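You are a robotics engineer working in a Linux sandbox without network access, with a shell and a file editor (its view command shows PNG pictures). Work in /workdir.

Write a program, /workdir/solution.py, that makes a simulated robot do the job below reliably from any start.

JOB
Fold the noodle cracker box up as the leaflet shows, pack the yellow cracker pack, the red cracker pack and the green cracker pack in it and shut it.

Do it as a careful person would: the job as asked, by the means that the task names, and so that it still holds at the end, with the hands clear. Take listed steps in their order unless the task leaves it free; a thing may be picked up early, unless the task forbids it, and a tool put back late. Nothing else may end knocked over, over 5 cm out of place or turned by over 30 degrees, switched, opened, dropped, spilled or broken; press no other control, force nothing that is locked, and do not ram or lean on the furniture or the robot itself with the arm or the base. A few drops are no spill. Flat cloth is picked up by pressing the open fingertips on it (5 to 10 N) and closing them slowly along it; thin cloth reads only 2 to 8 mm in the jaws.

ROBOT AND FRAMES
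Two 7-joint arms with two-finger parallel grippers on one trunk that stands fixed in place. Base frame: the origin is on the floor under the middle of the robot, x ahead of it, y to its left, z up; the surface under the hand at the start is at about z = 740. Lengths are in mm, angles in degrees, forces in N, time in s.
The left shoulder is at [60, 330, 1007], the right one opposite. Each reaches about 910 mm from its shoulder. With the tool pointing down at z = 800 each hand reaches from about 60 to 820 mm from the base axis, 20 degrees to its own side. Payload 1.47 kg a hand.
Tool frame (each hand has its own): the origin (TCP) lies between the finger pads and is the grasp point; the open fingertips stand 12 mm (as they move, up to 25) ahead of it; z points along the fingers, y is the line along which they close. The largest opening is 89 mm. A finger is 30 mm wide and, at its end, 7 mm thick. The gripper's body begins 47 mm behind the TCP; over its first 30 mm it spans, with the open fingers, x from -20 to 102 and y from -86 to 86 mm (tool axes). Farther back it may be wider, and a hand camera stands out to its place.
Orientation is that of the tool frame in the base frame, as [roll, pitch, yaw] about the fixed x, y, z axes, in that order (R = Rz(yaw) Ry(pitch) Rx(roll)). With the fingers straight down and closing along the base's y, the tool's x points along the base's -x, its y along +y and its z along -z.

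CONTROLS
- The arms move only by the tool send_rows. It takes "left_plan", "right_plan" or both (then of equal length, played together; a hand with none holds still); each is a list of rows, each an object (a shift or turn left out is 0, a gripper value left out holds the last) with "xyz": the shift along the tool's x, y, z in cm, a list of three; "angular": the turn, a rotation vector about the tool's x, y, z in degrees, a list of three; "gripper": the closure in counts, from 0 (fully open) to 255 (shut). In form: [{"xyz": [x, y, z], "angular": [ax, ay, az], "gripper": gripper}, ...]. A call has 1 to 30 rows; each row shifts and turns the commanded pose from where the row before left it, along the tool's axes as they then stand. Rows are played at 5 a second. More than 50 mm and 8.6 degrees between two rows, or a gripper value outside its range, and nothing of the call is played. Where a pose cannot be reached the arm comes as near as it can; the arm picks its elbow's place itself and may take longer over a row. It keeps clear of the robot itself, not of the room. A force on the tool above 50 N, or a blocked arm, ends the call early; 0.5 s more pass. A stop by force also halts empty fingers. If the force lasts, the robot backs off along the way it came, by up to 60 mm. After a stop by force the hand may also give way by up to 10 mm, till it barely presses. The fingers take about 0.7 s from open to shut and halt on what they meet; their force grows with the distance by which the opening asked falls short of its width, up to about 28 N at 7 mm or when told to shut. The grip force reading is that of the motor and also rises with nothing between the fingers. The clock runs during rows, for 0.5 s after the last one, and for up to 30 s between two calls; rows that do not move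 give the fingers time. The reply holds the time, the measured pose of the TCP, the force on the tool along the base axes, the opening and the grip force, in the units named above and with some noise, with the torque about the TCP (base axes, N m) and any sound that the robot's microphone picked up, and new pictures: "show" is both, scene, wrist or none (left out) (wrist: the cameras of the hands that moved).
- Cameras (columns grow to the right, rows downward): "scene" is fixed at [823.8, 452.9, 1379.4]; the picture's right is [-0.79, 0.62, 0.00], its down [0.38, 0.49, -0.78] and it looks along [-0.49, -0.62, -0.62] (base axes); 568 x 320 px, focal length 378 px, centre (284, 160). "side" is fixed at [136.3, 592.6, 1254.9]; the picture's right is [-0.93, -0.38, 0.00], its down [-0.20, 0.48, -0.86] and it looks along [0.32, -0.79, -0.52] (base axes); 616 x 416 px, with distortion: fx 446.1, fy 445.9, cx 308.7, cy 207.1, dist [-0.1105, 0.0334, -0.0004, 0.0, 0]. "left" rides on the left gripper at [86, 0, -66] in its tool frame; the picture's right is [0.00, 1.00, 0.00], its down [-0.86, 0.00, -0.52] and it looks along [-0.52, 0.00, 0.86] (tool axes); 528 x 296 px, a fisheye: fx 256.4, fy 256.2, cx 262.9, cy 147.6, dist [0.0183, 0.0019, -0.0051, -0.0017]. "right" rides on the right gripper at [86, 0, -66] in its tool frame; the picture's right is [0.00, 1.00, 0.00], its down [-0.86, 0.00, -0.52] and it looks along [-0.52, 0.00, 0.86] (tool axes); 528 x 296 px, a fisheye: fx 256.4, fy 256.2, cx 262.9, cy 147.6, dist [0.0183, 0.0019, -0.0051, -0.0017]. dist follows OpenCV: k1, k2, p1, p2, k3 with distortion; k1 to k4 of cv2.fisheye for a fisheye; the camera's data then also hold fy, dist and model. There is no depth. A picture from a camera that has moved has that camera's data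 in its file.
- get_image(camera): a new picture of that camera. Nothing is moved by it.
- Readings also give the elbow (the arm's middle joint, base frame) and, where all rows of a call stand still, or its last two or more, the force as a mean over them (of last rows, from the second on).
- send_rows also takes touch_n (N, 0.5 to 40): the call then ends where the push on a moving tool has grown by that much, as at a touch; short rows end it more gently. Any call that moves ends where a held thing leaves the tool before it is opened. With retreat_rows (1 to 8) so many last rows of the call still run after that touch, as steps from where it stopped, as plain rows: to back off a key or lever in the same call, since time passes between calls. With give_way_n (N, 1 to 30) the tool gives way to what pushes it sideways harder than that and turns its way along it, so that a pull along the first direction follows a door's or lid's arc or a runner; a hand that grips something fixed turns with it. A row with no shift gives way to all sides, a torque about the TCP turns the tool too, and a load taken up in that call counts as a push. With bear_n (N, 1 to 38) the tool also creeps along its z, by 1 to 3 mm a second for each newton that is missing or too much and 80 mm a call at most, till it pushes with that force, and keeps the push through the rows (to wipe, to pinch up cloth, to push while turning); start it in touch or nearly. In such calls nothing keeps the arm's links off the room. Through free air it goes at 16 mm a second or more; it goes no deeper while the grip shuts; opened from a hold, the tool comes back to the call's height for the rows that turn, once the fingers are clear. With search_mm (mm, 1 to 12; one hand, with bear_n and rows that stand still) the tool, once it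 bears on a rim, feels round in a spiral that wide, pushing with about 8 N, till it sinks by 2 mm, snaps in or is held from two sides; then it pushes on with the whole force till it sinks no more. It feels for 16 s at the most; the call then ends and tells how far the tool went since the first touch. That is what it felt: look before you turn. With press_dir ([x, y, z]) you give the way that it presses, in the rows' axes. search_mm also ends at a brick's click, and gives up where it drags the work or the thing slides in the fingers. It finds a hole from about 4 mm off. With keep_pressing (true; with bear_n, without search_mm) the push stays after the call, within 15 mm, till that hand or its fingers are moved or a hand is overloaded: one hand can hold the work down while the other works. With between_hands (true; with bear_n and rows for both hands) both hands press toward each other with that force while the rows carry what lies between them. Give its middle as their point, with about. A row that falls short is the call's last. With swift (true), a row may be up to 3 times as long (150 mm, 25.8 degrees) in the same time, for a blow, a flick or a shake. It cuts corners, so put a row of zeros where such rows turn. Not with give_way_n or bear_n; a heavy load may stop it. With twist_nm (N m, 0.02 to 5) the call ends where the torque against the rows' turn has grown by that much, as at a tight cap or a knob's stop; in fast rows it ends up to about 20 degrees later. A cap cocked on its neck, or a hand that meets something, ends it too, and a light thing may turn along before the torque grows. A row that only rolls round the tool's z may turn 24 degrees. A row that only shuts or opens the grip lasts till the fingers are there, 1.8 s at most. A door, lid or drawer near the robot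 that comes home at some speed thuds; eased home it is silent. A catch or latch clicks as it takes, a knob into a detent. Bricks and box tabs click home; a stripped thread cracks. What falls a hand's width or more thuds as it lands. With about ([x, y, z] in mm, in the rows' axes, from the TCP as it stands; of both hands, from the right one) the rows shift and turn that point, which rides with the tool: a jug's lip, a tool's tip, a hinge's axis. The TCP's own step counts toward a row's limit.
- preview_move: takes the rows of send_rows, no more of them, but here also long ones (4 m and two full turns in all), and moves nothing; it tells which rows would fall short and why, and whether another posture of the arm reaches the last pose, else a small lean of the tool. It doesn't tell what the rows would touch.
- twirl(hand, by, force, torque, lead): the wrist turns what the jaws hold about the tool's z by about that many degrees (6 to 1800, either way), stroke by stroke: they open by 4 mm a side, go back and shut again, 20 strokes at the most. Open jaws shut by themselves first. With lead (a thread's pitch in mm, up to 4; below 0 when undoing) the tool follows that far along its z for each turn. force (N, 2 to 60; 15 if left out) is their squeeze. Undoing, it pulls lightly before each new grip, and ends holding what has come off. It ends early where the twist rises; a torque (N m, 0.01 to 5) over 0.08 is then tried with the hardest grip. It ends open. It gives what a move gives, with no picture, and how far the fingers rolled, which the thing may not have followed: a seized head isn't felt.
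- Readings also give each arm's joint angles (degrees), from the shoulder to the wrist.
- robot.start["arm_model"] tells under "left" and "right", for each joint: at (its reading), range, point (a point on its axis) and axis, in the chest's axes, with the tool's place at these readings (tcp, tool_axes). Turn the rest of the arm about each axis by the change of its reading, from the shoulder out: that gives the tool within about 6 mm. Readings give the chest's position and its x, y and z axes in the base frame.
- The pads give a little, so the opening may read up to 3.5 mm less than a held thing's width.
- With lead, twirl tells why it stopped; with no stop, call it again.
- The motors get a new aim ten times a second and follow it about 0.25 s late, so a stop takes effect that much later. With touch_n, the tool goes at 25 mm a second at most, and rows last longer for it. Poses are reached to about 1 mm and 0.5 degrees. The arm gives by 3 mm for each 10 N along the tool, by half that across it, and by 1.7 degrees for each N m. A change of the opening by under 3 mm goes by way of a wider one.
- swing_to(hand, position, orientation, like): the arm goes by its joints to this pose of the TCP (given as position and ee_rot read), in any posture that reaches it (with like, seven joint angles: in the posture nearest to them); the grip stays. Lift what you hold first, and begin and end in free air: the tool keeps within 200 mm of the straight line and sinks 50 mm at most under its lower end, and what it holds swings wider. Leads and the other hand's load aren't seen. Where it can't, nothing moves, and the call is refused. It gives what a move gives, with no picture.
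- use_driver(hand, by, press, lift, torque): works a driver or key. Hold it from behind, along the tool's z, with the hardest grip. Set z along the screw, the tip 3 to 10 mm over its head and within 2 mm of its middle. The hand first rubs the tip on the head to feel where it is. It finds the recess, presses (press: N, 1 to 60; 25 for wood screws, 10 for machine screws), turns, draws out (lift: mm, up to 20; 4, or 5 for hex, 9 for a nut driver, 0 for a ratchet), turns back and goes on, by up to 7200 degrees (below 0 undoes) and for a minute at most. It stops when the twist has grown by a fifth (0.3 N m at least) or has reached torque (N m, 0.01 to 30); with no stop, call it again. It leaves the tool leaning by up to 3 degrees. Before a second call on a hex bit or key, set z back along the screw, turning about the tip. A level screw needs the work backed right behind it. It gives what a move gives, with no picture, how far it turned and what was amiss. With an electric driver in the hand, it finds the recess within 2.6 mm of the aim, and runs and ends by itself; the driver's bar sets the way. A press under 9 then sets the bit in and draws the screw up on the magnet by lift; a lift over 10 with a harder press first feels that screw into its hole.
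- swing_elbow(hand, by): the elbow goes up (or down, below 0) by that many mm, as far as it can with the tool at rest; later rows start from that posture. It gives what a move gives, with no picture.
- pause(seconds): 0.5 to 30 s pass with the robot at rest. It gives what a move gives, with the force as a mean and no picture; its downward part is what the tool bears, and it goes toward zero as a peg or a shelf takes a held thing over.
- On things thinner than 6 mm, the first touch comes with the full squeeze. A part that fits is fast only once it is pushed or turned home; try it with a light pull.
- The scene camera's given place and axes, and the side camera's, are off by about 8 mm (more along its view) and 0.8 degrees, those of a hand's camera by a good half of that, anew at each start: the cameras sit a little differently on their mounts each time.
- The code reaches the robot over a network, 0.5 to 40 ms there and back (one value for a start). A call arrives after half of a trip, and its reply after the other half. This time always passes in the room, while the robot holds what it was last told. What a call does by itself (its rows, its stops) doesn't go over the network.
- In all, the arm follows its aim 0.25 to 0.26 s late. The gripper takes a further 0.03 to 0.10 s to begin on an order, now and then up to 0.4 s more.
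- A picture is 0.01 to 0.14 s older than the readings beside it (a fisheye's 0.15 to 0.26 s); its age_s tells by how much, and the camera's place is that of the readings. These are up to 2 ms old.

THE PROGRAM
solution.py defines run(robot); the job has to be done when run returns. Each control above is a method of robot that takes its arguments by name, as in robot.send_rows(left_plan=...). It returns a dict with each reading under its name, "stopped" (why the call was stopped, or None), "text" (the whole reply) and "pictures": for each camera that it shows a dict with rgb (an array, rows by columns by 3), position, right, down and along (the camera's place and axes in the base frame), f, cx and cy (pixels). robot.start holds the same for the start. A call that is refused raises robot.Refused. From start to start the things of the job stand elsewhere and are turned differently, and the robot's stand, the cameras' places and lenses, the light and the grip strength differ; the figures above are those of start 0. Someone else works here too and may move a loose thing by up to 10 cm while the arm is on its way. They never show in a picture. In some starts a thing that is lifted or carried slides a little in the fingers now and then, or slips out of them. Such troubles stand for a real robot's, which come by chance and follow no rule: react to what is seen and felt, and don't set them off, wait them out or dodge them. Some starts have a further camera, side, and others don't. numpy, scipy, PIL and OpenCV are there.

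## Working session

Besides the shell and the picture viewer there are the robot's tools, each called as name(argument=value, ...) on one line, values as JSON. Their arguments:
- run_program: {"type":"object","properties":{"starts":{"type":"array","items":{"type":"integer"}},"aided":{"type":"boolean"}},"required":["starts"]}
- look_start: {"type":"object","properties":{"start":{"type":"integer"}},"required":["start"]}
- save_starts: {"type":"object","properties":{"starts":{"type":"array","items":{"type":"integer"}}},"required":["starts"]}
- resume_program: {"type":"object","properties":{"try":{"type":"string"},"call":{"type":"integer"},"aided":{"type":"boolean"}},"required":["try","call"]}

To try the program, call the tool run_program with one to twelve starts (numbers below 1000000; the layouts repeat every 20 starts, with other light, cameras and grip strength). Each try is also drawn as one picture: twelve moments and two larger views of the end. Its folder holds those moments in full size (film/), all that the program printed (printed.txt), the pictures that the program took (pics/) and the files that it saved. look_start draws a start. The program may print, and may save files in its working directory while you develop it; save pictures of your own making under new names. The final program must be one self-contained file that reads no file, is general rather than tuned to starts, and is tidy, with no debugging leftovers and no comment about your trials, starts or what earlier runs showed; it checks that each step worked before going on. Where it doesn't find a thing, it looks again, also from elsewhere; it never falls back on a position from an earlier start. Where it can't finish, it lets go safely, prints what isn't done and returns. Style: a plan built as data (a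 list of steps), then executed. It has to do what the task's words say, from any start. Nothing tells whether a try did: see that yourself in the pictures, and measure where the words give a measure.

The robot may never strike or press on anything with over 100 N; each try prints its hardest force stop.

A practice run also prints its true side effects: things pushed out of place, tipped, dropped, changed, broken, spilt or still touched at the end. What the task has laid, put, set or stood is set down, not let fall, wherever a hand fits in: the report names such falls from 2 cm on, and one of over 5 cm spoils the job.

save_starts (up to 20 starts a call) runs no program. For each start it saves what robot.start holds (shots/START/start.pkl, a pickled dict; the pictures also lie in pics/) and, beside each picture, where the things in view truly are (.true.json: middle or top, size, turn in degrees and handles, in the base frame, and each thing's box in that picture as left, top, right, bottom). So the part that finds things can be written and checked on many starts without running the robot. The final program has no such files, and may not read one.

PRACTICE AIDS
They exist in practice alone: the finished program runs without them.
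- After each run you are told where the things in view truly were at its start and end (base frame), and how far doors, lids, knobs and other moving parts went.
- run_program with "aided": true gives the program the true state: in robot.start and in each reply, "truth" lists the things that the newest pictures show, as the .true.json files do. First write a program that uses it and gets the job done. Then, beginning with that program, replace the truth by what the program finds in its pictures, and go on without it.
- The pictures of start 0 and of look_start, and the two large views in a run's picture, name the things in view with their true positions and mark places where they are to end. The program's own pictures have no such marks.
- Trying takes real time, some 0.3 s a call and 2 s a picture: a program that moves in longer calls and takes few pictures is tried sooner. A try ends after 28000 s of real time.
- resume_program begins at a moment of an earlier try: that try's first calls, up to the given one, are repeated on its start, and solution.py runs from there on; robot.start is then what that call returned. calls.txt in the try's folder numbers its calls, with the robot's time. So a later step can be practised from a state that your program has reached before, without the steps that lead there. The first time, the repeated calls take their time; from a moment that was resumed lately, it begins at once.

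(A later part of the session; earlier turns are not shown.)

```bash
cd /workdir && cat src/d_arms.py src/e_hinge.py
```

```text
# --------------------------------------------------------------- the arms

HANDS = ('left', 'right')
OTHER = {'left': 'right', 'right': 'left'}
SHOULDER = {'left': vec(60, 330, 0), 'right': vec(60, -330, 0)}
TABLE = 740

Pose = namedtuple('Pose', 'tip axes width')     # tip: midway between the fingertips


def down(x, y, z, camera, width=0, lean=(0, 0)):
    return Pose(vec(x, y, z), ori(camera, lean), width)


def shifted(pose, shift):
    return pose._replace(tip=pose.tip + shift)


def at_height(pose, height):
    return pose._replace(tip=vec(*pose.tip[:2], height))


def pad_pose(point, axes, width, facing):
    """The pose in which the finger whose pad faces this way ends at the point."""
    across = axes[:, 1] * np.sign(axes[:, 1] @ facing)
    return Pose(point + across * width / 2, axes, width)


def finger_length(width):
    """How far the fingertips stand ahead of the TCP."""
    return np.sqrt(55 ** 2 - (width / 2 - 8.5) ** 2) - 29.8


def tcp(pose):
    return pose.tip - pose.axes[:, 2] * finger_length(pose.width)


def outward(hand, pose):
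    """The bearing of the wrist from the shoulder; the camera cannot turn through its opposite."""
    return bearing(pose.tip - pose.axes[:, 2] * 270 - SHOULDER[hand])


def coordinates(hand, pose):
    """A pose as numbers between which the hand can go straight."""
    camera, lean = azimuth_and_lean(pose.axes)
    middle = outward(hand, pose)
    return np.r_[pose.tip, middle + wrap(camera - middle), pose.width, lean]


def rows_through(poses):
    rows = []
    for before, after in zip(poses, poses[1:]):
        row = {'xyz': (before.axes.T @ (tcp(after) - tcp(before)) / 10).tolist(),
               'angular': rotvec(before.axes.T @ after.axes).tolist()}
        if abs(after.width - before.width) > 1e-6:
            row['gripper'] = int(np.clip(round((88.7 - after.width) / 0.348), 0, 255))
        rows.append(row)
    return rows


class Arms:
    """Moves the hands.  It takes and gives poses and forces in its frame, which is the box's."""

    def __init__(self, robot):
        self.robot, self.reply, self.heard = robot, robot.start, ''
        self.frame = Frame(0, 0, TABLE, 0)
        self.aim = {hand: self.measured(hand, self.width(hand)) for hand in HANDS}

    def call(self, control, **arguments):
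        try:
            self.reply = getattr(self.robot, control)(**arguments)
        except self.robot.Refused as refusal:
            raise Trouble(f'the robot refused a move: {refusal}') from None
        self.heard += self.reply.get('heard') or ''

    def to_base(self, pose):
        return Pose(self.frame.to_base(pose.tip), self.frame.axes @ pose.axes, pose.width)

    def from_base(self, pose):
        return Pose(self.frame.from_base(pose.tip), self.frame.axes.T @ pose.axes, pose.width)

    def width(self, hand):
        return self.reply[f'{hand}_grip_width']

    def measured(self, hand, width):
        axes = Rotation.from_euler('xyz', self.reply[f'{hand}_ee_rot'], degrees=True).as_matrix()
        return Pose(self.reply[f'{hand}_position'] + axes[:, 2] * finger_length(width), axes, width)

    def actual(self, hand):
        return self.from_base(self.measured(hand, self.width(hand)))

    def aimed(self, hand):
        return self.from_base(self.aim[hand])

    def force(self, hand):
        return self.reply.get(f'{hand}_mean force', self.reply[f'{hand}_wrist_force']) @ self.frame.axes

    def pressing(self, hand):
        return f'{hand}_still pressing with' in self.reply

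    def resync(self, *hands):
        """Take the measured pose as the one from which the next rows start."""
        for hand in hands:
            self.aim[hand] = self.measured(hand, self.aim[hand].width)

    def subdivide(self, goals, step, sweep):
        last, poses = self.aim, []
        for goal in goals:
            ends = {hand: (coordinates(hand, last[hand]), coordinates(hand, goal[hand])) for hand in goal}
            rows = max(max(np.linalg.norm(b[:3] - a[:3]) / step,
                           (abs(b[3] - a[3]) + np.linalg.norm(b[5:] - a[5:])) / sweep)
                       for a, b in ends.values())
            count = max(1, int(np.ceil(rows - 1e-3)))
            for part in np.arange(1, count + 1) / count:
                between = {hand: a + (b - a) * part for hand, (a, b) in ends.items()}
                poses.append({hand: down(*c[:5], c[5:]) for hand, c in between.items()})
            last = goal
        return poses

    def move(self, ways, step=40, sweep=8, settle=0, touch=None, carrying=False):
        """Take each hand through its poses, all in step; False if a touch ended the move."""
        goals = [dict(zip(ways, map(self.to_base, poses))) for poses in zip(*ways.values())]
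        goals += goals[-1:] * settle
        for _ in range(20):
            goals = self.subdivide(goals, step, sweep)
            plans = {f'{hand}_plan': rows_through([self.aim[hand]] + [g[hand] for g in goals[:30]])
                     for hand in ways}
            self.call('send_rows', **plans, **({'touch_n': touch} if touch else {}))
            stop = self.reply['stopped'] or ''
            row = re.search(r'row (\d+)', stop)
            played = min(int(row.group(1)) if row else 30, len(goals))
            self.aim.update(goals[played - 1])
            short = any('out of reach' in key for key in self.reply)
            if stop or short:
                self.resync(*ways)
            if 'as was asked' in stop:
                return False
            if short or stop and (carrying or 'held thing' not in stop):
                self.aim.update({hand: self.measured(hand, self.width(hand)) for hand in ways})
                raise Trouble(stop or 'a pose is out of reach')
            goals = goals[played - bool(stop):]
            if not goals:
                return True
        raise Trouble('a move does not come to its end')

    def go(self, hand, *poses, **options):
        return self.move({hand: poses}, **options)

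    def reach(self, hand, *poses, **options):
        """Go through free air, and correct what the last pose is off by."""
        self.go(hand, *poses, settle=1, **options)
        self.resync(hand)
        self.go(hand, poses[-1])

    def rise(self, hand, height):
        pose = self.aimed(hand)
        if pose.tip[2] < height - 5:
            self.go(hand, at_height(pose, height))
            self.resync(hand)

    def travel(self, hand, goal, height, settle=0):
        """Rise to this height, cross over, and come down at the goal."""
        self.rise(hand, height)
        over = [at_height(goal, height)] if goal.tip[2] < height else []
        self.go(hand, *over, goal, settle=settle)
        self.resync(hand)

    def grip(self, hand, width, settle=2):
        self.go(hand, self.aimed(hand)._replace(width=width), settle=settle)

    def swing(self, hand, pose, joints):
        self.grip(hand, pose.width, settle=0)
        pose = self.to_base(pose)
        angles = Rotation.from_matrix(pose.axes).as_euler('xyz', degrees=True)
        self.call('swing_to', hand=hand, position=tcp(pose).tolist(), orientation=angles.tolist(),
                  like=joints)
        self.resync(hand)

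    def keep_pressing(self, hand, force):
        """Press straight down and stay so; the arm is drawn in by what the load bends it out."""
        pose = self.aim[hand]
        inward = -unit((pose.tip - SHOULDER[hand]) * (1, 1, 0))
        draw = {'xyz': (pose.axes.T @ inward * force * 0.0028).tolist()}
        self.call('send_rows', **{f'{hand}_plan': [{}] * 2 + [draw] * 5 + [{}] * 3},
                  bear_n=force, keep_pressing=True, press_dir=(-pose.axes[2]).tolist())
        self.resync(hand)

    def pause(self, seconds):
        if seconds:
            self.call('pause', seconds=seconds)

    def view(self, hand, mount):
        """A picture from this hand's camera, with balls that cover what the hands hide."""
        picture = self.robot.get_image(camera=hand)['pictures'][hand]
        blobs = []
        for which in HANDS:
            pose = self.measured(which, self.width(which))
            balls = [((0, sign * (pose.width / 2 + y), -z), radius) for sign in (1, -1)
                     for y, z, radius in ((4, 8, 18), (8, 28, 22), (12, 55, 28))]
            balls.append(((0, 0, -98), 45))
            if which != hand:
                balls += [((86, 0, -103), 42), ((0, 0, -163), 65), ((0, 0, -243), 75), ((0, 0, -323), 90)]
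            blobs += [(pose.tip + pose.axes @ centre, radius) for centre, radius in balls]
        return View(hand, picture, blobs, mount)

# --------------------------------------------------------------- lifting a flat panel

Hold = namedtuple('Hold', 'hand x y camera lean')
Lift = namedtuple('Lift', 'hold camera along length push overfold width seconds least')

FLOOR_HOLD = Hold('right', 15, -58, -90, (0, -12))

# Board springs back to about half of its fold, so each panel is folded well past its place.
# The wings alone are left springy: their push on the sides is what keeps the lid shut.
# The pushes on the edge are those at the start and the top of the first lift, and in the second;
# a hard push makes the inner wall fold at its own crease, not at that of the wall top.
LIFTS = {
    'near side': Lift(Hold('left', 55, 68, 70, (10, 8)), -90, 33, WALL, (12, 12, 7), 157, 30, 5, 80),
    'far side': Lift(Hold('right', -50, -5, -90, (-10, -8)), 90, 33, WALL, (12, 12, 7), 157, 30, 5, 80),
    'inner wall': Lift(FLOOR_HOLD, 0, 0, INNER, (13, 21, 13), 150, 70, 1.5, 55),
    'far wing': Lift(Hold('left', -30, -175, 80, (0, 12)), -90, -205, WING, (15, 15, 7), 106, 40, 0, 42),
    'near wing': Lift(Hold('left', 30, -175, 80, (0, 12)), -90, -205, WING, (15, 15, 7), 106, 40, 0, 42),
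    'flap': Lift(Hold('left', 0, -185, 80, (0, 12)), 0, 0, FLAP, (15, 15, 7), 172, 40, 4, 90),
}


class Hinge:
    """A crease that lies on the table, and the finger pad that folds the panel beyond it."""

    def __init__(self, arms, name):
        self.arms, self.lift, self.out = arms, LIFTS[name], PANELS[name].out
        self.hand, self.length = OTHER[self.lift.hold.hand], self.lift.length
        self.point = PANELS[name].crease + abs(np.cross(Z, self.out)) * self.lift.along

    def pose(self, reach, height, width=70):
        axes = ori(self.lift.camera, 4.5 * self.out[:2])
        return pad_pose(self.point + self.out * reach + Z * height, axes, width, -self.out)

    def pad(self):
        """The reach and the height at which the end of the pad truly is."""
        pose = self.arms.actual(self.hand)
        end = pad_pose(pose.tip, pose.axes, pose.width, self.out).tip - self.point
        return end @ self.out, end[2]

    def push(self):
        return self.arms.force(self.hand) @ self.out

    def catch_edge(self, edge, height, force):
        """Push the pad against the panel's cut edge; gives the reach and the height aimed at."""
        arms, hand = self.arms, self.hand
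        arms.reach(hand, self.pose(edge + 7, height + 25), self.pose(edge + 7, height + 2.7), step=25)
        arms.reach(hand, self.pose(edge + 5, height), step=3)
        sag = -0.25 * cos(outward(hand, arms.aim[hand]) - arms.frame.heading - bearing(self.out))
        reach, level = edge - 4, 2 * height - self.pad()[1] + 3 * sag
        for _ in range(5):
            arms.go(hand, self.pose(reach, level), step=3)
            if self.push() > force - 2:
                break
            more = min(4, (force - self.push()) / 1.8)
            reach, level = reach - more, level + sag * more + np.clip(height - self.pad()[1], 0, 0.8)
        return reach, level

    def pry(self):
        """Break the crease: the pad lifts the edge by friction; gives the angle it falls back to."""
        length, reached = self.length, 0
        reach, level = self.catch_edge(length, 0.3, self.lift.push[0] + 1)
        bite, force = length - reach, self.push()
        for angles in ((3, 6), (10, 14, 18), (22, 26, 30), (35, 39, 44)):
            wanted = np.interp(angles[-1], (4, 24), self.lift.push[:2])
            more, way = np.clip((wanted - force) / 1.3, -2, 5), []
            for t in angles:
                bite += more / len(angles)
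                sunk = max(bite - 4, 0) * 0.7 * sin(max(t - 14, 0))
                way.append(self.pose((length - bite) * cos(t), level + length * sin(t) - sunk))
            self.arms.go(self.hand, *way, step=5)
            if self.push() < 2.5:
                break
            reached = angles[-1]
            force = self.arms.force(self.hand) @ (self.out * cos(reached) + Z * sin(reached))
        self.arms.go(self.hand, self.pose(length - 6, 36), self.pose(length + 10, 36))
        return max(0, reached / 2 - 7)

    def stand_up(self, angle):
        """Push the panel upright from this angle, with the end of the pad well under its edge."""
        length, bite = self.length, 0
        edge, level = length * cos(angle), max(1.5, length * sin(angle) - 12)
        if angle < 35:
            reach, level = self.catch_edge(edge + 2, level, self.lift.push[2])
            bite = (self.pad()[0] - reach) / cos(angle)
            self.point = self.point + self.out * np.clip(self.pad()[0] - edge, -8, 8)
        else:
            self.arms.reach(self.hand, self.pose(edge + 16, 75), self.pose(edge + 16, level), step=25)
        way = [self.pose((length - bite) * cos(t) + 1.5 * sin(t),
                         min(level + (length - 0.5 * bite) * (sin(t) - sin(angle)), length - 11))
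               for t in (17, 25, 33, 42, 52, 63, 75, 88) if t > min(angle + 4, 80)]
        self.arms.go(self.hand, *way, step=6)
        if angle < 35 and self.push() < 2:
            raise Trouble('the panel slipped off the finger')

    def fold_over(self):
        """Press the upright panel over, keep it there, and let it come back."""
        arms, hand, lift = self.arms, self.hand, self.lift

        def on_face(t, deeper=0):
            radius = self.length - 9
            return self.pose(radius * cos(t) + 1.5 * sin(t),
                             1.5 + radius * sin(t) - 1.5 * cos(t) - deeper, lift.width)

        way = [on_face(t) for t in (110, 125, 140) if t < lift.overfold - 5]
        if way:
            arms.go(hand, *way, step=6)
        arms.go(hand, on_face(lift.overfold), step=3 if way else 6)
        deeper = 0
        for _ in range(2 if lift.seconds else 0):
            lag = self.pad()[1] - 1.5 - (self.length - 9) * sin(lift.overfold) + 1.5 * cos(lift.overfold)
            if lag < 1 or arms.force(hand)[2] > 22:
                break
            deeper += min(lag, 5)
            arms.go(hand, on_face(lift.overfold, deeper), step=2)
        arms.pause(lift.seconds)
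        height = self.length - 7
        arms.go(hand, *way[::-2], self.pose(0, height, 50), self.pose(30, height, 60),
                self.pose(35, 75, 60), step=15)
```

```bash
cd /workdir && cat src/f_job.py | head -420
```

```text
# --------------------------------------------------------------- the job

# Places of the middle of the box at which both hands reach what they have to: x, heading.
WORK_X, WORK_HEADING = 385, 5
SHUTTING_PLACE = (372, 35)
PACK_Y = -5

SURVEY = {
    'left': (down(300, 210, 310, 180), [27, -41, 0, 134, 0, 87, -153]),
    'right': (down(290, -200, 310, 180), [29, -42, 0, 135, 0, 87, -150]),
}
PACK_LOOKOUTS = [(300, 210, 310, 180), (430, 130, 290, 180), (420, 150, 290, 0), (440, 0, 290, -90)]
BLANK_LOOKOUTS = [(290, -200, 310, 180), (380, -260, 300, 180), (400, -300, 300, -90)]
CALIBRATION = {
    'right': [(0, -120, 190, 90), (50, -110, 190, 0), (10, -170, 170, -70), (-60, -150, 210, -140)],
    'left': [(-80, 30, 210, -170), (-30, 20, 200, -90), (30, 50, 170, 0), (-30, 60, 170, 80)],
}
LOCKED_FRONT = {'near side': 91, 'far side': 91, 'near front ear': 90, 'far front ear': 90,
                'front wall': 90, 'wall top': 84, 'inner wall': 96}


def check(condition, complaint):
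    if not condition:
        raise Trouble(complaint)


def side_of(name):
    return -1 if name.startswith('near') else 1


def front_pad(y, z, lean, width):
    """The left hand astride the front wall, the end of its outer pad at y and z."""
    return pad_pose(vec(0, y, z), ori(0, (0, lean)), width, -Y)


def on_lid(back_wall, lid, along, inside):
    """The point so far along the lid and so far off its inner face, at these folds."""
    slope = back_wall + lid
    return vec(0, -FRONT_Y - WALL * cos(back_wall) - along * cos(slope) + inside * sin(slope),
               CARD / 2 + WALL * sin(back_wall) + along * sin(slope) + inside * cos(slope))


class Job:
    """What is known of the box and the packs, and the steps that work on them."""

    def __init__(self, robot):
        self.arms = Arms(robot)
        self.mounts = dict.fromkeys(HANDS)
        self.folds = dict.fromkeys(PANELS, 0.0)
        self.loose = set()      # the folds that may change by themselves
        self.station = None     # where the box ought to be
        self.holding = None     # how a hand holds the box now
        self.locked = False
        self.headroom = 100
        self.packs = {}

    # ---- looking

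    def view(self, hand):
        return self.arms.view(hand, self.mounts[hand])

    def in_base(self, x, y, height, camera):
        return self.arms.from_base(down(x, y, self.arms.frame.origin[2] + height, camera))

    def find_box(self, hand, lookout, *unsure):
        """Find the box and its loose folds anew; the unsure ones may have any angle."""
        self.loose.update(unsure)
        for higher in (0, 50, 100):
            self.arms.travel(hand, shifted(lookout, Z * higher), self.headroom, settle=1)
            loose = sorted(self.loose)
            fit = measure_box(self.view(hand), self.arms.frame, self.folds, loose, unsure)
            if fit.share > 0.5 and fit.count > 40:
                self.arms.frame = fit.frame
                self.folds.update({name: fit.folds[name] for name, doubt in zip(loose, fit.doubt[3:])
                                   if doubt < 4 or name in unsure})
                return
        raise Trouble('the box is not to be seen')

    def look(self, hand, lookout, *unsure):
        self.find_box(hand, lookout, *unsure)
        check(self.arms.frame.gap(self.station) < 45, 'the box has been moved')

    def check_fold(self, name, least):
        check(self.folds[name] >= least, f'the {name} stands at {self.folds[name]:.0f} degrees only')

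    def search_packs(self, colours):
        """Look over the whole table, from one lookout after the other."""
        missing = list(colours)
        for lookout in PACK_LOOKOUTS:
            self.arms.travel('left', self.in_base(*lookout), 250, settle=1)
            view = self.view('left')
            for colour in list(missing):
                place = find_pack(view, colour, vec(450, 80, self.arms.frame.origin[2]), 330)
                if place:
                    self.packs[colour] = place
                    missing.remove(colour)
            if not missing:
                return
        raise Trouble(f'the {missing[0]} pack is not to be seen')

    def see_pack(self, view, colour, reach):
        """Find a pack anew near its last place, on the table or in the box."""
        place = find_pack(view, colour, self.packs[colour].origin, reach)
        if place:
            x, y, z = self.arms.frame.from_base(place.origin)
            floor = CARD if abs(x) < SIDE_X and abs(y) < FRONT_Y else 0
            self.packs[colour] = fit_pack(view, colour, place.moved(0, 0, floor - z, 0))[0]
        return bool(place)

    # ---- holding

    def let_go(self):
        """Open what pinches, and raise both hands clear of the box."""
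        self.holding = None
        for hand in HANDS:
            if 1.5 < self.arms.width(hand) < 26 and self.arms.aimed(hand).tip[2] < self.headroom:
                self.arms.grip(hand, 28)
            self.arms.rise(hand, self.arms.aimed(hand).tip[2] + 30 * self.arms.pressing(hand))
            self.arms.rise(hand, self.headroom)

    def clear_hands(self):
        self.let_go()
        height = max(150, self.headroom)
        self.arms.move({'left': [down(0, 130, height, 0)],
                        'right': [down(-20 if height < 200 else -150, -250, height, -90)]})
        self.arms.resync(*HANDS)

    def hold_down(self, hold, lookout, *unsure):
        """Have one hand press the board to the table while the other looks from its lookout."""
        arms, hand = self.arms, hold.hand
        if self.holding != hold or not arms.pressing(hand):
            self.clear_hands()
            arms.travel(OTHER[hand], lookout, self.headroom)
            pose = down(hold.x, hold.y, 0, hold.camera, 0, hold.lean)
            pose = at_height(pose, CARD + 5 + abs(pose.axes[2, :2]) @ (14.5, 5))
            arms.travel(hand, at_height(pose, 65), self.headroom)
            check(arms.go(hand, pose, touch=8), 'something is in the way of the holding hand')
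            arms.reach(hand, pose)
            arms.keep_pressing(hand, 24)
            self.holding = hold
        self.look(OTHER[hand], lookout, *unsure)
        check(arms.pressing(hand) and np.linalg.norm(arms.actual(hand).tip[:2] - hold[1:3]) < 16,
              'the holding hand is not in its place')

    def pinch_front(self, x=0):
        """Have the left hand hold the box by its finished front wall."""
        if self.holding == x:
            return
        self.clear_hands()
        self.find_box('left', down(x + 30, 110, 135, 0, 30))
        pose = down(x, 83, 27 if self.headroom > 200 else 18, 0, 28)
        self.arms.reach('left', at_height(pose, 62))
        check(self.arms.go('left', pose, touch=8), 'the fingers do not fit over the front wall')
        self.arms.grip('left', 0, settle=3)
        self.arms.resync('left')
        check(6 < self.arms.width('left') < 15, 'the front wall is not in the fingers')
        self.holding = x

    def pinch_side(self):
        """Have the left hand hold the box by its near side, which stands."""
        self.clear_hands()
        pose = down(-SIDE_X, 20, 22, 90, 44)
        self.arms.travel('left', at_height(pose, 62), self.headroom)
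        check(self.arms.go('left', pose, touch=8), 'the fingers do not fit over the side')
        self.arms.grip('left', 0, settle=3)
        check(self.arms.width('left') > 1.5, 'the side is not in the fingers')

    # ---- moving the box

    def move_box(self):
        """Bring the box to its station."""
        for _ in range(3):
            if self.arms.frame.gap(self.station) < 12:
                return
            if self.locked:
                self.pinch_front()
                self.carry_box()
            elif self.folds['near side'] > 60:
                self.pinch_side()
                self.carry_box()
            else:
                self.slide_blank()
        check(self.arms.frame.gap(self.station) < 25, 'the box cannot be brought to its place')

    def slide_blank(self):
        """Catch the flat blank by two notches in its outline, and slide it along the table.

        The near notch may hang over the table's edge, so only the right hand feels for the table.
        """
        arms, heights = self.arms, dict.fromkeys(HANDS, 3.0)

        def notches(gap, lift=0):
            return {'left': [down(-113 - gap, 149.7 + gap, heights['left'] + lift, 0)],
                    'right': [down(127 + 2 * gap, -154.2 - gap, heights['right'] + lift, 126.6)]}

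        self.let_go()
        arms.move(notches(10, self.headroom))
        arms.move(notches(10, 5), step=25, settle=1)
        arms.resync(*HANDS)
        for _ in range(8):
            arms.move(notches(10), step=2)
            missing, table = 4 - arms.force('right')[2], arms.actual('right').tip[2]
            above = arms.actual('left').tip[2] - table
            if missing < 1.5 and abs(above) < 0.6:
                break
            heights['right'] -= missing / 2.2
            heights['left'] -= above + missing / 2.2 * (missing > 3)
            check(max(arms.force(hand)[2] for hand in HANDS) < 9, 'a finger stands on the blank')
        check(missing < 1.5, 'the fingertips do not find the table')
        arms.move(notches(-1.5), step=4)
        start = arms.frame
        shift, turned = self.station.origin - start.origin, wrap(self.station.heading - start.heading)
        ways = {hand: [] for hand in HANDS}
        for part in np.linspace(0, 1, 7)[1:]:
            arms.frame = start.moved(*shift[:2] * part, 0, turned * part)
            for hand, (pose,) in notches(-1.5).items():
                ways[hand].append(arms.to_base(pose))
        arms.move({hand: map(arms.from_base, way) for hand, way in ways.items()}, step=10, sweep=2.5)
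        arms.move(notches(1, 4), step=4)
        arms.move(notches(1, self.headroom))
        arms.resync(*HANDS)
        arms.frame = arms.frame.moved(0, 0, table + 0.2, 0)
        arms.travel('left', down(0, 130, 150, 0), self.headroom)
        self.find_box('right', down(0, -120, 190, 90))

    def carry_box(self):
        """Take the box to its station with the left hand, which pinches a wall."""
        pose, self.arms.frame = self.arms.aimed('left'), Frame(
            *self.station.origin[:2], self.arms.frame.origin[2], self.station.heading)
        self.arms.go('left', pose, step=15, sweep=3)
        self.let_go()
        self.find_box('left', down(30, 110, 135, 0, 30))

    def free_y(self, front):
        """How far to the left the box may stand with this much room before the packs."""
        axes = Frame(WORK_X, 0, 0, WORK_HEADING)
        rim = [(x, y, 0) for x in np.linspace(-62, 62, 9) for y in (-26, 26)]
        points = axes.from_base(np.vstack([pack.to_base(rim) for pack in self.packs.values()]))
        return min(points[abs(points[:, 0]) < 125, 1], default=1000) - front

    def set_station(self, x, y):
        self.station = Frame(x, y, self.arms.frame.origin[2], WORK_HEADING)
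        self.move_box()

    # ---- the steps

    def survey(self):
        self.arms.frame = Frame(0, 0, TABLE, 0)
        for hand, (pose, joints) in SURVEY.items():
            self.arms.swing(hand, pose, joints)
        self.search_packs(PACK_COLOURS)
        for lookout in BLANK_LOOKOUTS:
            self.arms.travel('right', self.in_base(*lookout), 250, settle=1)
            view = self.view('right')
            frame = search_box(view, Frame(430, -180, TABLE, 0), self.folds, 240, range(0, 360, 6))
            fit = measure_box(view, frame, self.folds, (), ())
            if fit.share > 0.5 and fit.count > 100:
                self.arms.frame = Frame(*fit.frame.origin, wrap(fit.frame.heading))
                return
        raise Trouble('the blank is not to be seen')

    def place_blank(self):
        self.set_station(WORK_X, np.clip(self.free_y(226), -240, -130))

    def calibrate(self):
        """The flat blank, seen from several sides, tells how each camera sits on its hand."""
        views = []
        self.arms.travel('left', down(0, 130, 150, 0), self.headroom)
        for hand, lookouts in CALIBRATION.items():
            for lookout in lookouts:
                self.arms.travel(hand, down(*lookout), self.headroom, settle=1)
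                views.append(self.view(hand))
            self.clear_hands()
        mounts = {hand: np.zeros(6) for hand in HANDS}
        fit = fit_box(views, self.arms.frame, self.folds, (), mounts, (14, 9, 6, 4, 2.5, 2.5, 2))
        check(fit.share > 0.75, 'the pictures of the blank do not agree')
        self.mounts, self.arms.frame = mounts, fit.frame

    def fold_panel(self, name):
        """Lift a panel that lies on the table, and crease it."""
        lift, hinge = LIFTS[name], Hinge(self.arms, name)
        lookout = down(*(hinge.point + hinge.out * 25)[:2], 125, lift.camera, 70)
        self.hold_down(lift.hold, lookout, *self.loose & {name})
        angle = self.folds[name] if self.folds[name] > 20 else 0
        for tries in range(4):
            if angle > 6:
                break
            check(tries < 3, f'the {name} does not come up')
            self.folds[name] = angle = hinge.pry()
            self.hold_down(lift.hold, lookout)
        self.loose.add(name)
        hinge.stand_up(angle)
        hinge.fold_over()
        self.folds[name] = 0.56 * lift.overfold
        ears = [ear for ear, panel in PANELS.items() if panel.parent == name]
        self.folds.update(dict.fromkeys(ears, -28))
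        self.loose.update(ears)
        self.look(hinge.hand, lookout, name)
        self.check_fold(name, lift.least)

    def fold_ear(self, name):
        """One finger backs the side wall while the other sweeps the ear round and squeezes it."""
        sign, end = side_of(name), PANELS[name].out
        hand, lookout = 'left' if end[1] > 0 else 'right', down(sign * 85 - 21, end[1] * 140, 125, 0, 60)
        if hand == 'left':
            self.hold_down(FLOOR_HOLD, lookout)
        else:
            self.pinch_front()
            self.look(hand, lookout)
        wall = np.clip(self.folds[PANELS[name].parent], 80, 92)
        up, inward = vec(sign * cos(wall), 0, sin(wall)), vec(-sign * sin(wall), 0, cos(wall))
        backing = vec(sign * SIDE_X, 0, CARD / 2) + end * (EAR_Y - 25)

        def pose(angle, width, height, gap=0, tilt=4):
            pad = backing - inward * (2 + gap + 15 * cos(angle)) + up * height
            across = end * cos(angle) + (inward * cos(tilt) + up * sin(tilt)) * sin(angle)
            return Pose(pad + across * width / 2,
                        ori(sign * end[1] * angle, (sign * (90 - wall + tilt), 0)), width)

        self.arms.reach(hand, pose(-50, 58, 85, 5), pose(-50, 58, 60, 5))
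        self.arms.go(hand, pose(-50, 58, 12, 5), pose(-25, 56, 10, 3), pose(0, 57, 8), pose(20, 58, 8),
                     pose(45, 56, 8), pose(70, 44, 14), pose(90, 14, 20, -1, 0), step=12, settle=3)
        self.arms.go(hand, pose(90, 18, 40, 1, 0), pose(90, 18, 85, 1, 0), step=20)
        self.folds[name] = 87
        self.look(hand, lookout, name)
        self.check_fold(name, 72)

    def raise_front_wall(self):
        """Pull the front wall up by the inner wall, which stands on it like a handle."""
        lookout = down(20, 150, 125, 0, 60)
        self.hold_down(FLOOR_HOLD, lookout)

        def pose(angle, width):
            lean, radius = angle / 3, INNER_Y - FRONT_Y
            return down(0, FRONT_Y + radius * cos(angle) - 18 * sin(lean),
                        CARD / 2 + radius * sin(angle) + 18 * cos(lean), 0, width, (0, -lean))

        self.arms.reach('left', down(0, 150, 75, 0, 60), down(0, 148, 19.5, 0, 60), step=20)
        self.arms.go('left', pose(0, 30), pose(0, 0), step=4, settle=2)
        check(self.arms.width('left') > 1.5, 'the inner wall is not in the fingers')
        self.arms.go('left', *[pose(angle, 0) for angle in (10, 20, 30, 40, 50, 60, 45, 30)],
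                     pose(30, 70), step=8, settle=2)
        self.folds['front wall'] = 24
        self.look('left', lookout, 'front wall', 'inner wall')
        self.check_fold('front wall', 12)

    def square_side(self, name):
        """Push a side wall upright, so that the inner wall can pass over its ear."""
        out = X * side_of(name)

        def pose(reach, height):
            return pad_pose(out * (SIDE_X + reach) + (0, 40, height), ori(90, 3 * out[:2]), 60, -out)

        self.arms.travel('left', pose(22, 90), self.headroom)
        self.arms.go('left', pose(22, 34), pose(4, 34), pose(-2, 34), step=12, settle=2)
        self.arms.go('left', pose(15, 34), pose(15, 90), step=20)

    def roll_inner_wall(self):
        """The outer finger holds the front wall up; the inner one takes the inner wall round."""
        arms, angle, radius = self.arms, self.folds['front wall'], INNER_Y - FRONT_Y
        behind = FRONT_Y + radius * cos(angle) + 10
        low = min(radius * sin(angle) - 6, 36)
        arms.travel('left', front_pad(behind + 2, 75, 3, 70), self.headroom)
        arms.reach('left', front_pad(behind, low, 3, 70), step=15)
        way = [front_pad(FRONT_Y + radius * cos(t), radius * sin(t) - 9, 3, 70)
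               for t in (28, 36, 44, 52) if t > angle]
        arms.go('left', *way, front_pad(min(108, behind), 37, 3, 70), front_pad(90.5, 36, 3, 70),
                front_pad(91.5, 36, 52, 72), step=8)
        # The inner wall's slope, the finger's distance along it, the hand's lean, the wall's crease.
        for slope, along, lean, y, z in (
                (155, 33, 49, 88, 56.5), (165, 31, 40, 88, 56.5), (180, 32, 28, 88, 56.5),
                (200, 33, 16, 87, 56.5), (220, 35, 6, 85, 56), (235, 36, 0, 83, 55),
                (248, 36, 0, 81.5, 54), (258, 36, 0, 80.5, 53), (265, 35, 0, 80, 52), (270, 35, 0, 80, 51)):
            y, z = y + along * cos(slope) + sin(slope), z + along * sin(slope) - cos(slope)
            width = (89 - y) / cos(lean)
            arms.go('left', front_pad(89, z - width * sin(lean), lean, width), step=4, sweep=5)
            check(arms.force('left')[2] < 22, 'the inner wall jams on an ear')
        arms.go('left', front_pad(83, 16, 0, 0), settle=3)
        arms.go('left', front_pad(83, 11, 0, 0), step=2, settle=3)

    def press_tabs_home(self):
        """The right hand presses the wall top flat while the left one guides the inner wall."""
        arms, self.holding = self.arms, None
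        arms.rise('right', 35)
        arms.rise('right', 95)
        check(arms.width('left') < 14, 'the inner wall does not close on the ears')
        arms.resync('left')
        guide = arms.aimed('left')._replace(width=10.5)
        thumb = down(-72, guide.tip[1] + 2.5, 56.5, 90, 0, (-21, 6))
        arms.go('right', down(-40, -110, 100, -90), down(-80, -90, 100, 90))
        arms.reach('right', shifted(thumb, (-14, -40, 45)), shifted(thumb, Z * 13))
        arms.go('right', thumb, step=3)
        arms.grip('left', 10.5, settle=3)
        arms.heard, depth = '', 0
        for _ in range(12):
            depth += np.clip((41 - arms.force('right')[2]) / 5, -1, 3)
            arms.move({'left': [shifted(guide, -Z * min(0.4 * depth, 6))],
                       'right': [shifted(thumb, (0.25 * depth, 0, -depth))]}, step=2)
            if 'click' in arms.heard:
                break
        arms.pause(1)
        arms.go('left', shifted(guide, -Z * 6)._replace(width=13), settle=3)
        arms.pause(2)
        arms.go('right', shifted(thumb, Z * 13), shifted(thumb, (-14, -40, 45)), down(-80, -110, 110, 90),
                step=20)
        return 'click' in arms.heard

    def lock_front_wall(self):
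        lookout = down(20, 150, 125, 0, 60)
        self.hold_down(FLOOR_HOLD, lookout, 'front wall', 'inner wall')
        for name in ('near side', 'far side'):
            if self.folds[name] < 87:
                self.square_side(name)
        self.roll_inner_wall()
        clicked = self.press_tabs_home()
        self.let_go()
        before = self.folds
        self.folds = {**before, **LOCKED_FRONT}
        self.look('left', lookout, 'front wall')
```

```bash
cd /workdir && sed -n 420,620p src/f_job.py; cat src/g_plan.py
```

```text
        self.look('left', lookout, 'front wall')
        if self.folds['front wall'] < 80 or not clicked:
            self.folds = {**before, 'wall top': 30}
            raise Trouble('the tabs are not in their slots')
        self.folds.update(LOCKED_FRONT)
        self.loose -= set(LOCKED_FRONT)
        self.locked = True

    def make_room_for_lid(self):
        self.set_station(WORK_X + 7, np.clip(self.free_y(124), -140, -110))

    def raise_back_wall(self):
        """Swing the back wall up and crease the lid, holding them by the near wing."""
        arms = self.arms
        self.pinch_front(55)
        arms.travel('right', down(-105, -220, 130, 0, 70), self.headroom)
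        self.look('right', down(-105, -200, 130, 90, 70))

        def pose(back_wall, lid, width, away=0):
            axes = ori(90, (0, back_wall + lid - 35))
            x = -LID_X - 8 * (width > 50)
            return Pose(on_lid(back_wall, lid, 95, 16) + X * x - axes[:, 2] * away, axes, width)

        start = self.folds['back wall'], self.folds['lid']
        arms.reach('right', pose(*start, 70, 70), pose(*start, 70), step=20)
        arms.go('right', pose(*start, 30), pose(*start, 0), step=3, settle=3)
        check(arms.width('right') > 1.5, 'the wing is not in the fingers')
        self.headroom = 240
        way = [pose(angle, start[1] * (92 - angle) / 92, 0)
               for angle in (10, 20, 30, 40, 50, 60, 70, 80, 88, 92) if angle > start[0]]
        arms.go('right', *way, step=12, settle=10)
        arms.go('right', *[pose(angle, 95 - angle, 0) for angle in (80, 70, 60, 50, 42, 36)],
                step=10, settle=10)
        arms.go('right', pose(40, 48, 0), pose(43, 33, 0), step=12)
        arms.go('right', pose(43, 33, 30), pose(43, 33, 70), step=5, settle=2)
        arms.go('right', pose(43, 33, 70, 70))
        self.let_go()
        self.folds.update({'back wall': 38, 'lid': 25})
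        self.look('right', down(-165, -110, 240, 165), 'back wall', 'lid')
        self.check_fold('back wall', 25)
        self.check_fold('lid', 12)

    def over_pack(self, colour, height, width):
        """The left hand above a pack, its camera as nearly toward the box as the wrist allows."""
        pack = self.packs[colour]
        middle = outward('left', down(*pack.origin, 0))
        camera = min((c for c in (pack.heading, pack.heading + 180) if abs(wrap(c - middle)) < 160),
                     key=lambda c: abs(wrap(c + 100)))
        return self.arms.from_base(down(*pack.origin + Z * height, camera, width))

    def look_at_packs(self, colours):
        """The places of these packs in the box, as x, y and turn."""
        self.arms.travel('left', down(0, PACK_Y, 125, -90, 70), 110, settle=1)
        view, places = self.view('left'), []
        for colour in colours:
            check(self.see_pack(view, colour, 60), f'the {colour} pack does not lie in the box')
            x, y, _ = self.arms.frame.from_base(self.packs[colour].origin)
            places.append((x, y, wrap(self.packs[colour].heading - self.arms.frame.heading - 90, 180)))
        return places

    def pick_pack(self, colour, grip):
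        """Take a pack with the fingertips this high up its sides; gives the pose it was taken in."""
        arms, height = self.arms, 135
        for _ in range(6):
            expected = self.packs[colour]
            arms.travel('left', self.over_pack(colour, height, 62), 60, settle=1)
            if not self.see_pack(self.view('left'), colour, 120):
                self.search_packs([colour])
            if np.linalg.norm(self.packs[colour].origin - expected.origin) > 25:
                height = 135
            elif height > 60:
                height = 55
            else:
                break
        pose = self.over_pack(colour, grip, 62)
        arms.reach('left', at_height(pose, pose.tip[2] + 24))
        check(arms.go('left', pose, touch=6), f'the fingers do not fit over the {colour} pack')
        arms.grip('left', 44, settle=4)
        pose = arms.aimed('left')
        if not 47 < arms.width('left') < 56:
            arms.grip('left', 70)
            raise Trouble(f'the {colour} pack is not in the fingers')
        return pose

    def set_down(self, pose):
        """Lower what the left hand holds till it lies, and let go of it."""
        arms = self.arms
        if not arms.go('left', shifted(pose, Z * 6), touch=8, carrying=True):
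            check(arms.actual('left').tip[2] < pose.tip[2] + 14, 'the pack does not go in')
        arms.go('left', shifted(pose, -Z), step=2, touch=4, carrying=True)
        arms.grip('left', 57, settle=3)
        arms.rise('left', 70)

    def carry_pack(self, colour, taken, slot):
        """Carry the pack low, lift it over the wall, and see how it lies in the fingers."""
        arms = self.arms
        over, way = shifted(slot, Z * 53), [shifted(taken, Z * 27)]
        if taken.tip[1] > 215:
            part = (taken.tip[1] - 190) / (taken.tip[1] - slot.tip[1])
            way.append(over._replace(tip=way[0].tip + (slot.tip - taken.tip) * (part, part, 0)))
        arms.go('left', *way, at_height(way[-1], over.tip[2]), over, step=25, settle=1, carrying=True)
        check(arms.width('left') > 47, f'the {colour} pack has slipped out')
        arms.resync('left')
        expected = Frame(*arms.frame.to_base((slot.tip[0], PACK_Y, CARD + 53)), arms.frame.heading + 90)
        place, share = fit_pack(self.view('left'), colour, expected)
        if share > 0.6:
            slid = arms.frame.from_base(place.origin)[1] - PACK_Y
            slot = shifted(slot, -Y * slid)
        arms.go('left', at_height(slot, over.tip[2]), carrying=True)
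        self.set_down(slot)

    def put_pack(self, colour, x):
        arms = self.arms
        self.clear_hands()
        self.look('left', down(30, 110, 135, 0, 62))
        grip = 11 if x == 0 else 7
        taken = self.pick_pack(colour, grip)
        try:
            self.carry_pack(colour, taken, down(x, PACK_Y, CARD + grip, -90, 44))
        except Trouble:
            if arms.width('left') > 47:
                arms.rise('left', taken.tip[2] + 62)
                arms.reach('left', at_height(taken, arms.aimed('left').tip[2]))
                self.set_down(taken)
            raise
        self.packs[colour] = Frame(*arms.frame.to_base((x, PACK_Y, CARD)), arms.frame.heading + 90)
        (at_x, at_y, turned), = self.look_at_packs([colour])
        check(abs(at_x - x) < 9 and abs(at_y - PACK_Y) < 7 and abs(turned) < 7,
              f'the {colour} pack lies askew')

    def spread_packs(self, *colours):
        """Open the fingers between two packs, to make room for the third."""
        arms = self.arms
        self.look('left', down(30, 110, 135, 0, 62))
        places = self.look_at_packs(colours)
        pose = down(np.mean([x for x, _, _ in places]), PACK_Y, 14, -90)
        arms.reach('left', at_height(pose, 60), at_height(pose, 30))
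        check(arms.go('left', pose, touch=8), 'the fingers do not fit between the packs')
        arms.go('left', *[down(0, PACK_Y, 14, -90, width) for width in (20, 35, 45, 52, 58)], settle=3)
        places = self.look_at_packs(colours)
        check(all(abs(x) > 60 for x, _, _ in places), 'the packs are not far enough apart')

    def bring_box_forward(self):
        self.set_station(*SHUTTING_PLACE)

    def tuck_wings(self):
        """Both hands squeeze the wings in, and take the lid down by them."""
        arms, start = self.arms, (self.folds['back wall'], self.folds['lid'])

        def both(*stages, **options):
            ways = {hand: [] for hand in HANDS}
            for back_wall, lid, x, inside, shift in stages:
                for hand, sign in zip(HANDS, (1, -1)):
                    tip = on_lid(back_wall, lid, 125, inside) + (sign * (x + 14.1), 0, -3.3) + shift
                    ways[hand].append(Pose(tip, ori(180, (sign * 13, 0)), 0))
            arms.move(ways, **options)

        ahead = on_lid(*start, 125, 18)[1] + 60
        arms.travel('left', down(100, 60, self.headroom, 0), self.headroom)
        arms.travel('left', down(140, ahead + 10, 205, 180), 205)
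        both((*start, 135, 18, (0, 55, 20)), settle=1)
        arms.resync(*HANDS)
        both((*start, 131, 18, 0), step=20)
        both((*start, 117, 18, 0), (*start, 107, 21, 0), (*start, 94.5, 23, 0), step=5, settle=2)
        check(arms.force('left')[0] > 2.5 and arms.force('right')[0] < -2.5, 'the wings are not between the hands')
        both(*[(back_wall, lid, 94.5, 23, Y * lead) for back_wall, lid, lead in (
            (42, 38, 0), (48, 50, 0), (57, 51, 0), (65, 52, 0), (74, 53, 0), (82, 54, 1),
            (90, 56, 2), (90, 64, 3), (90, 71, 3), (90, 78, 3)) if back_wall + lid > sum(start)], step=6)
        both((90, 78, 102, 23, Y * 3), (90, 78, 125, 23, (0, 3, 5)), (90, 78, 130, 23, (0, 3, 60)), step=10)
        self.folds.update({'back wall': 90, 'lid': 80, 'near wing': 89, 'far wing': 89,
                           'near back ear': 90, 'far back ear': 90})
        self.loose = {'back wall', 'lid'}
        arms.travel('left', down(100, 150, 200, 180), 200)

    def shut_lid(self):
        arms, lookout = self.arms, down(-90, 10, 170, 180)
        self.clear_hands()
        self.look('right', down(-165, -110, 240, 165), 'back wall', 'lid')
        if self.folds['back wall'] + self.folds['lid'] < 160:
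            self.tuck_wings()
        self.headroom = 150
        self.look('right', lookout, 'lid')
        self.check_fold('lid', 68)
        arms.travel('right', down(-20, 45, 110, 180), self.headroom)
        check(arms.go('right', down(-20, 45, 49.5, 180), step=5, settle=5, touch=20)
              or arms.actual('right').tip[2] < 53, 'something keeps the lid from shutting')
        self.folds['lid'] = 90
        self.look('right', lookout, 'lid')
        self.check_fold('lid', 86)

# --------------------------------------------------------------- the plan

PLAN = [
    ('find the blank and the packs', Job.survey),
    ('slide the blank to where both hands reach it', Job.place_blank),
    ('calibrate the hand cameras', Job.calibrate),
    ('fold up the near side', Job.fold_panel, 'near side'),
    ('fold up the far side', Job.fold_panel, 'far side'),
    ('turn in the far front ear', Job.fold_ear, 'far front ear'),
    ('turn in the near front ear', Job.fold_ear, 'near front ear'),
    ('crease the inner wall', Job.fold_panel, 'inner wall'),
    ('raise the front wall', Job.raise_front_wall),
    ('fold the inner wall over the ears and lock its tabs', Job.lock_front_wall),
    ('move the box to where both hands reach the lid', Job.make_room_for_lid),
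    ('turn in the near back ear', Job.fold_ear, 'near back ear'),
    ('turn in the far back ear', Job.fold_ear, 'far back ear'),
    ('crease the far wing', Job.fold_panel, 'far wing'),
    ('crease the near wing', Job.fold_panel, 'near wing'),
    ('crease the flap', Job.fold_panel, 'flap'),
    ('raise the back wall and the lid', Job.raise_back_wall),
    ('pack the yellow pack', Job.put_pack, 'yellow', -40),
    ('pack the red pack', Job.put_pack, 'red', 40),
    ('make room between them', Job.spread_packs, 'yellow', 'red'),
    ('pack the green pack', Job.put_pack, 'green', 0),
    ('move the box to where both hands reach the wings', Job.bring_box_forward),
    ('shut the lid with its wings and flap inside', Job.shut_lid),
]
ATTEMPTS = 4


def attempt(job, goal, action, *arguments):
    """Do one step; after a trouble, let go, find the box again and start the step anew."""
    for tries in range(ATTEMPTS):
        try:
            if tries and job.station:
                job.clear_hands()
                job.find_box('left', down(30, 80, 190, 0, 60))
            if job.station and job.arms.frame.gap(job.station) > 30:
                job.move_box()
            action(job, *arguments)
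            return True
        except Trouble as trouble:
            print(f'Could not {goal}: {trouble}.')
    return False


def run(robot):
    job, steps = Job(robot), list(PLAN)
    while steps and attempt(job, *steps[0]):
        steps.pop(0)
    try:
        job.let_go()
    except Trouble as trouble:
        print(f'Could not raise the hands: {trouble}.')
    print('Not done: ' + '; '.join(step[0] for step in steps) if steps else 'The box is packed and shut.')
```

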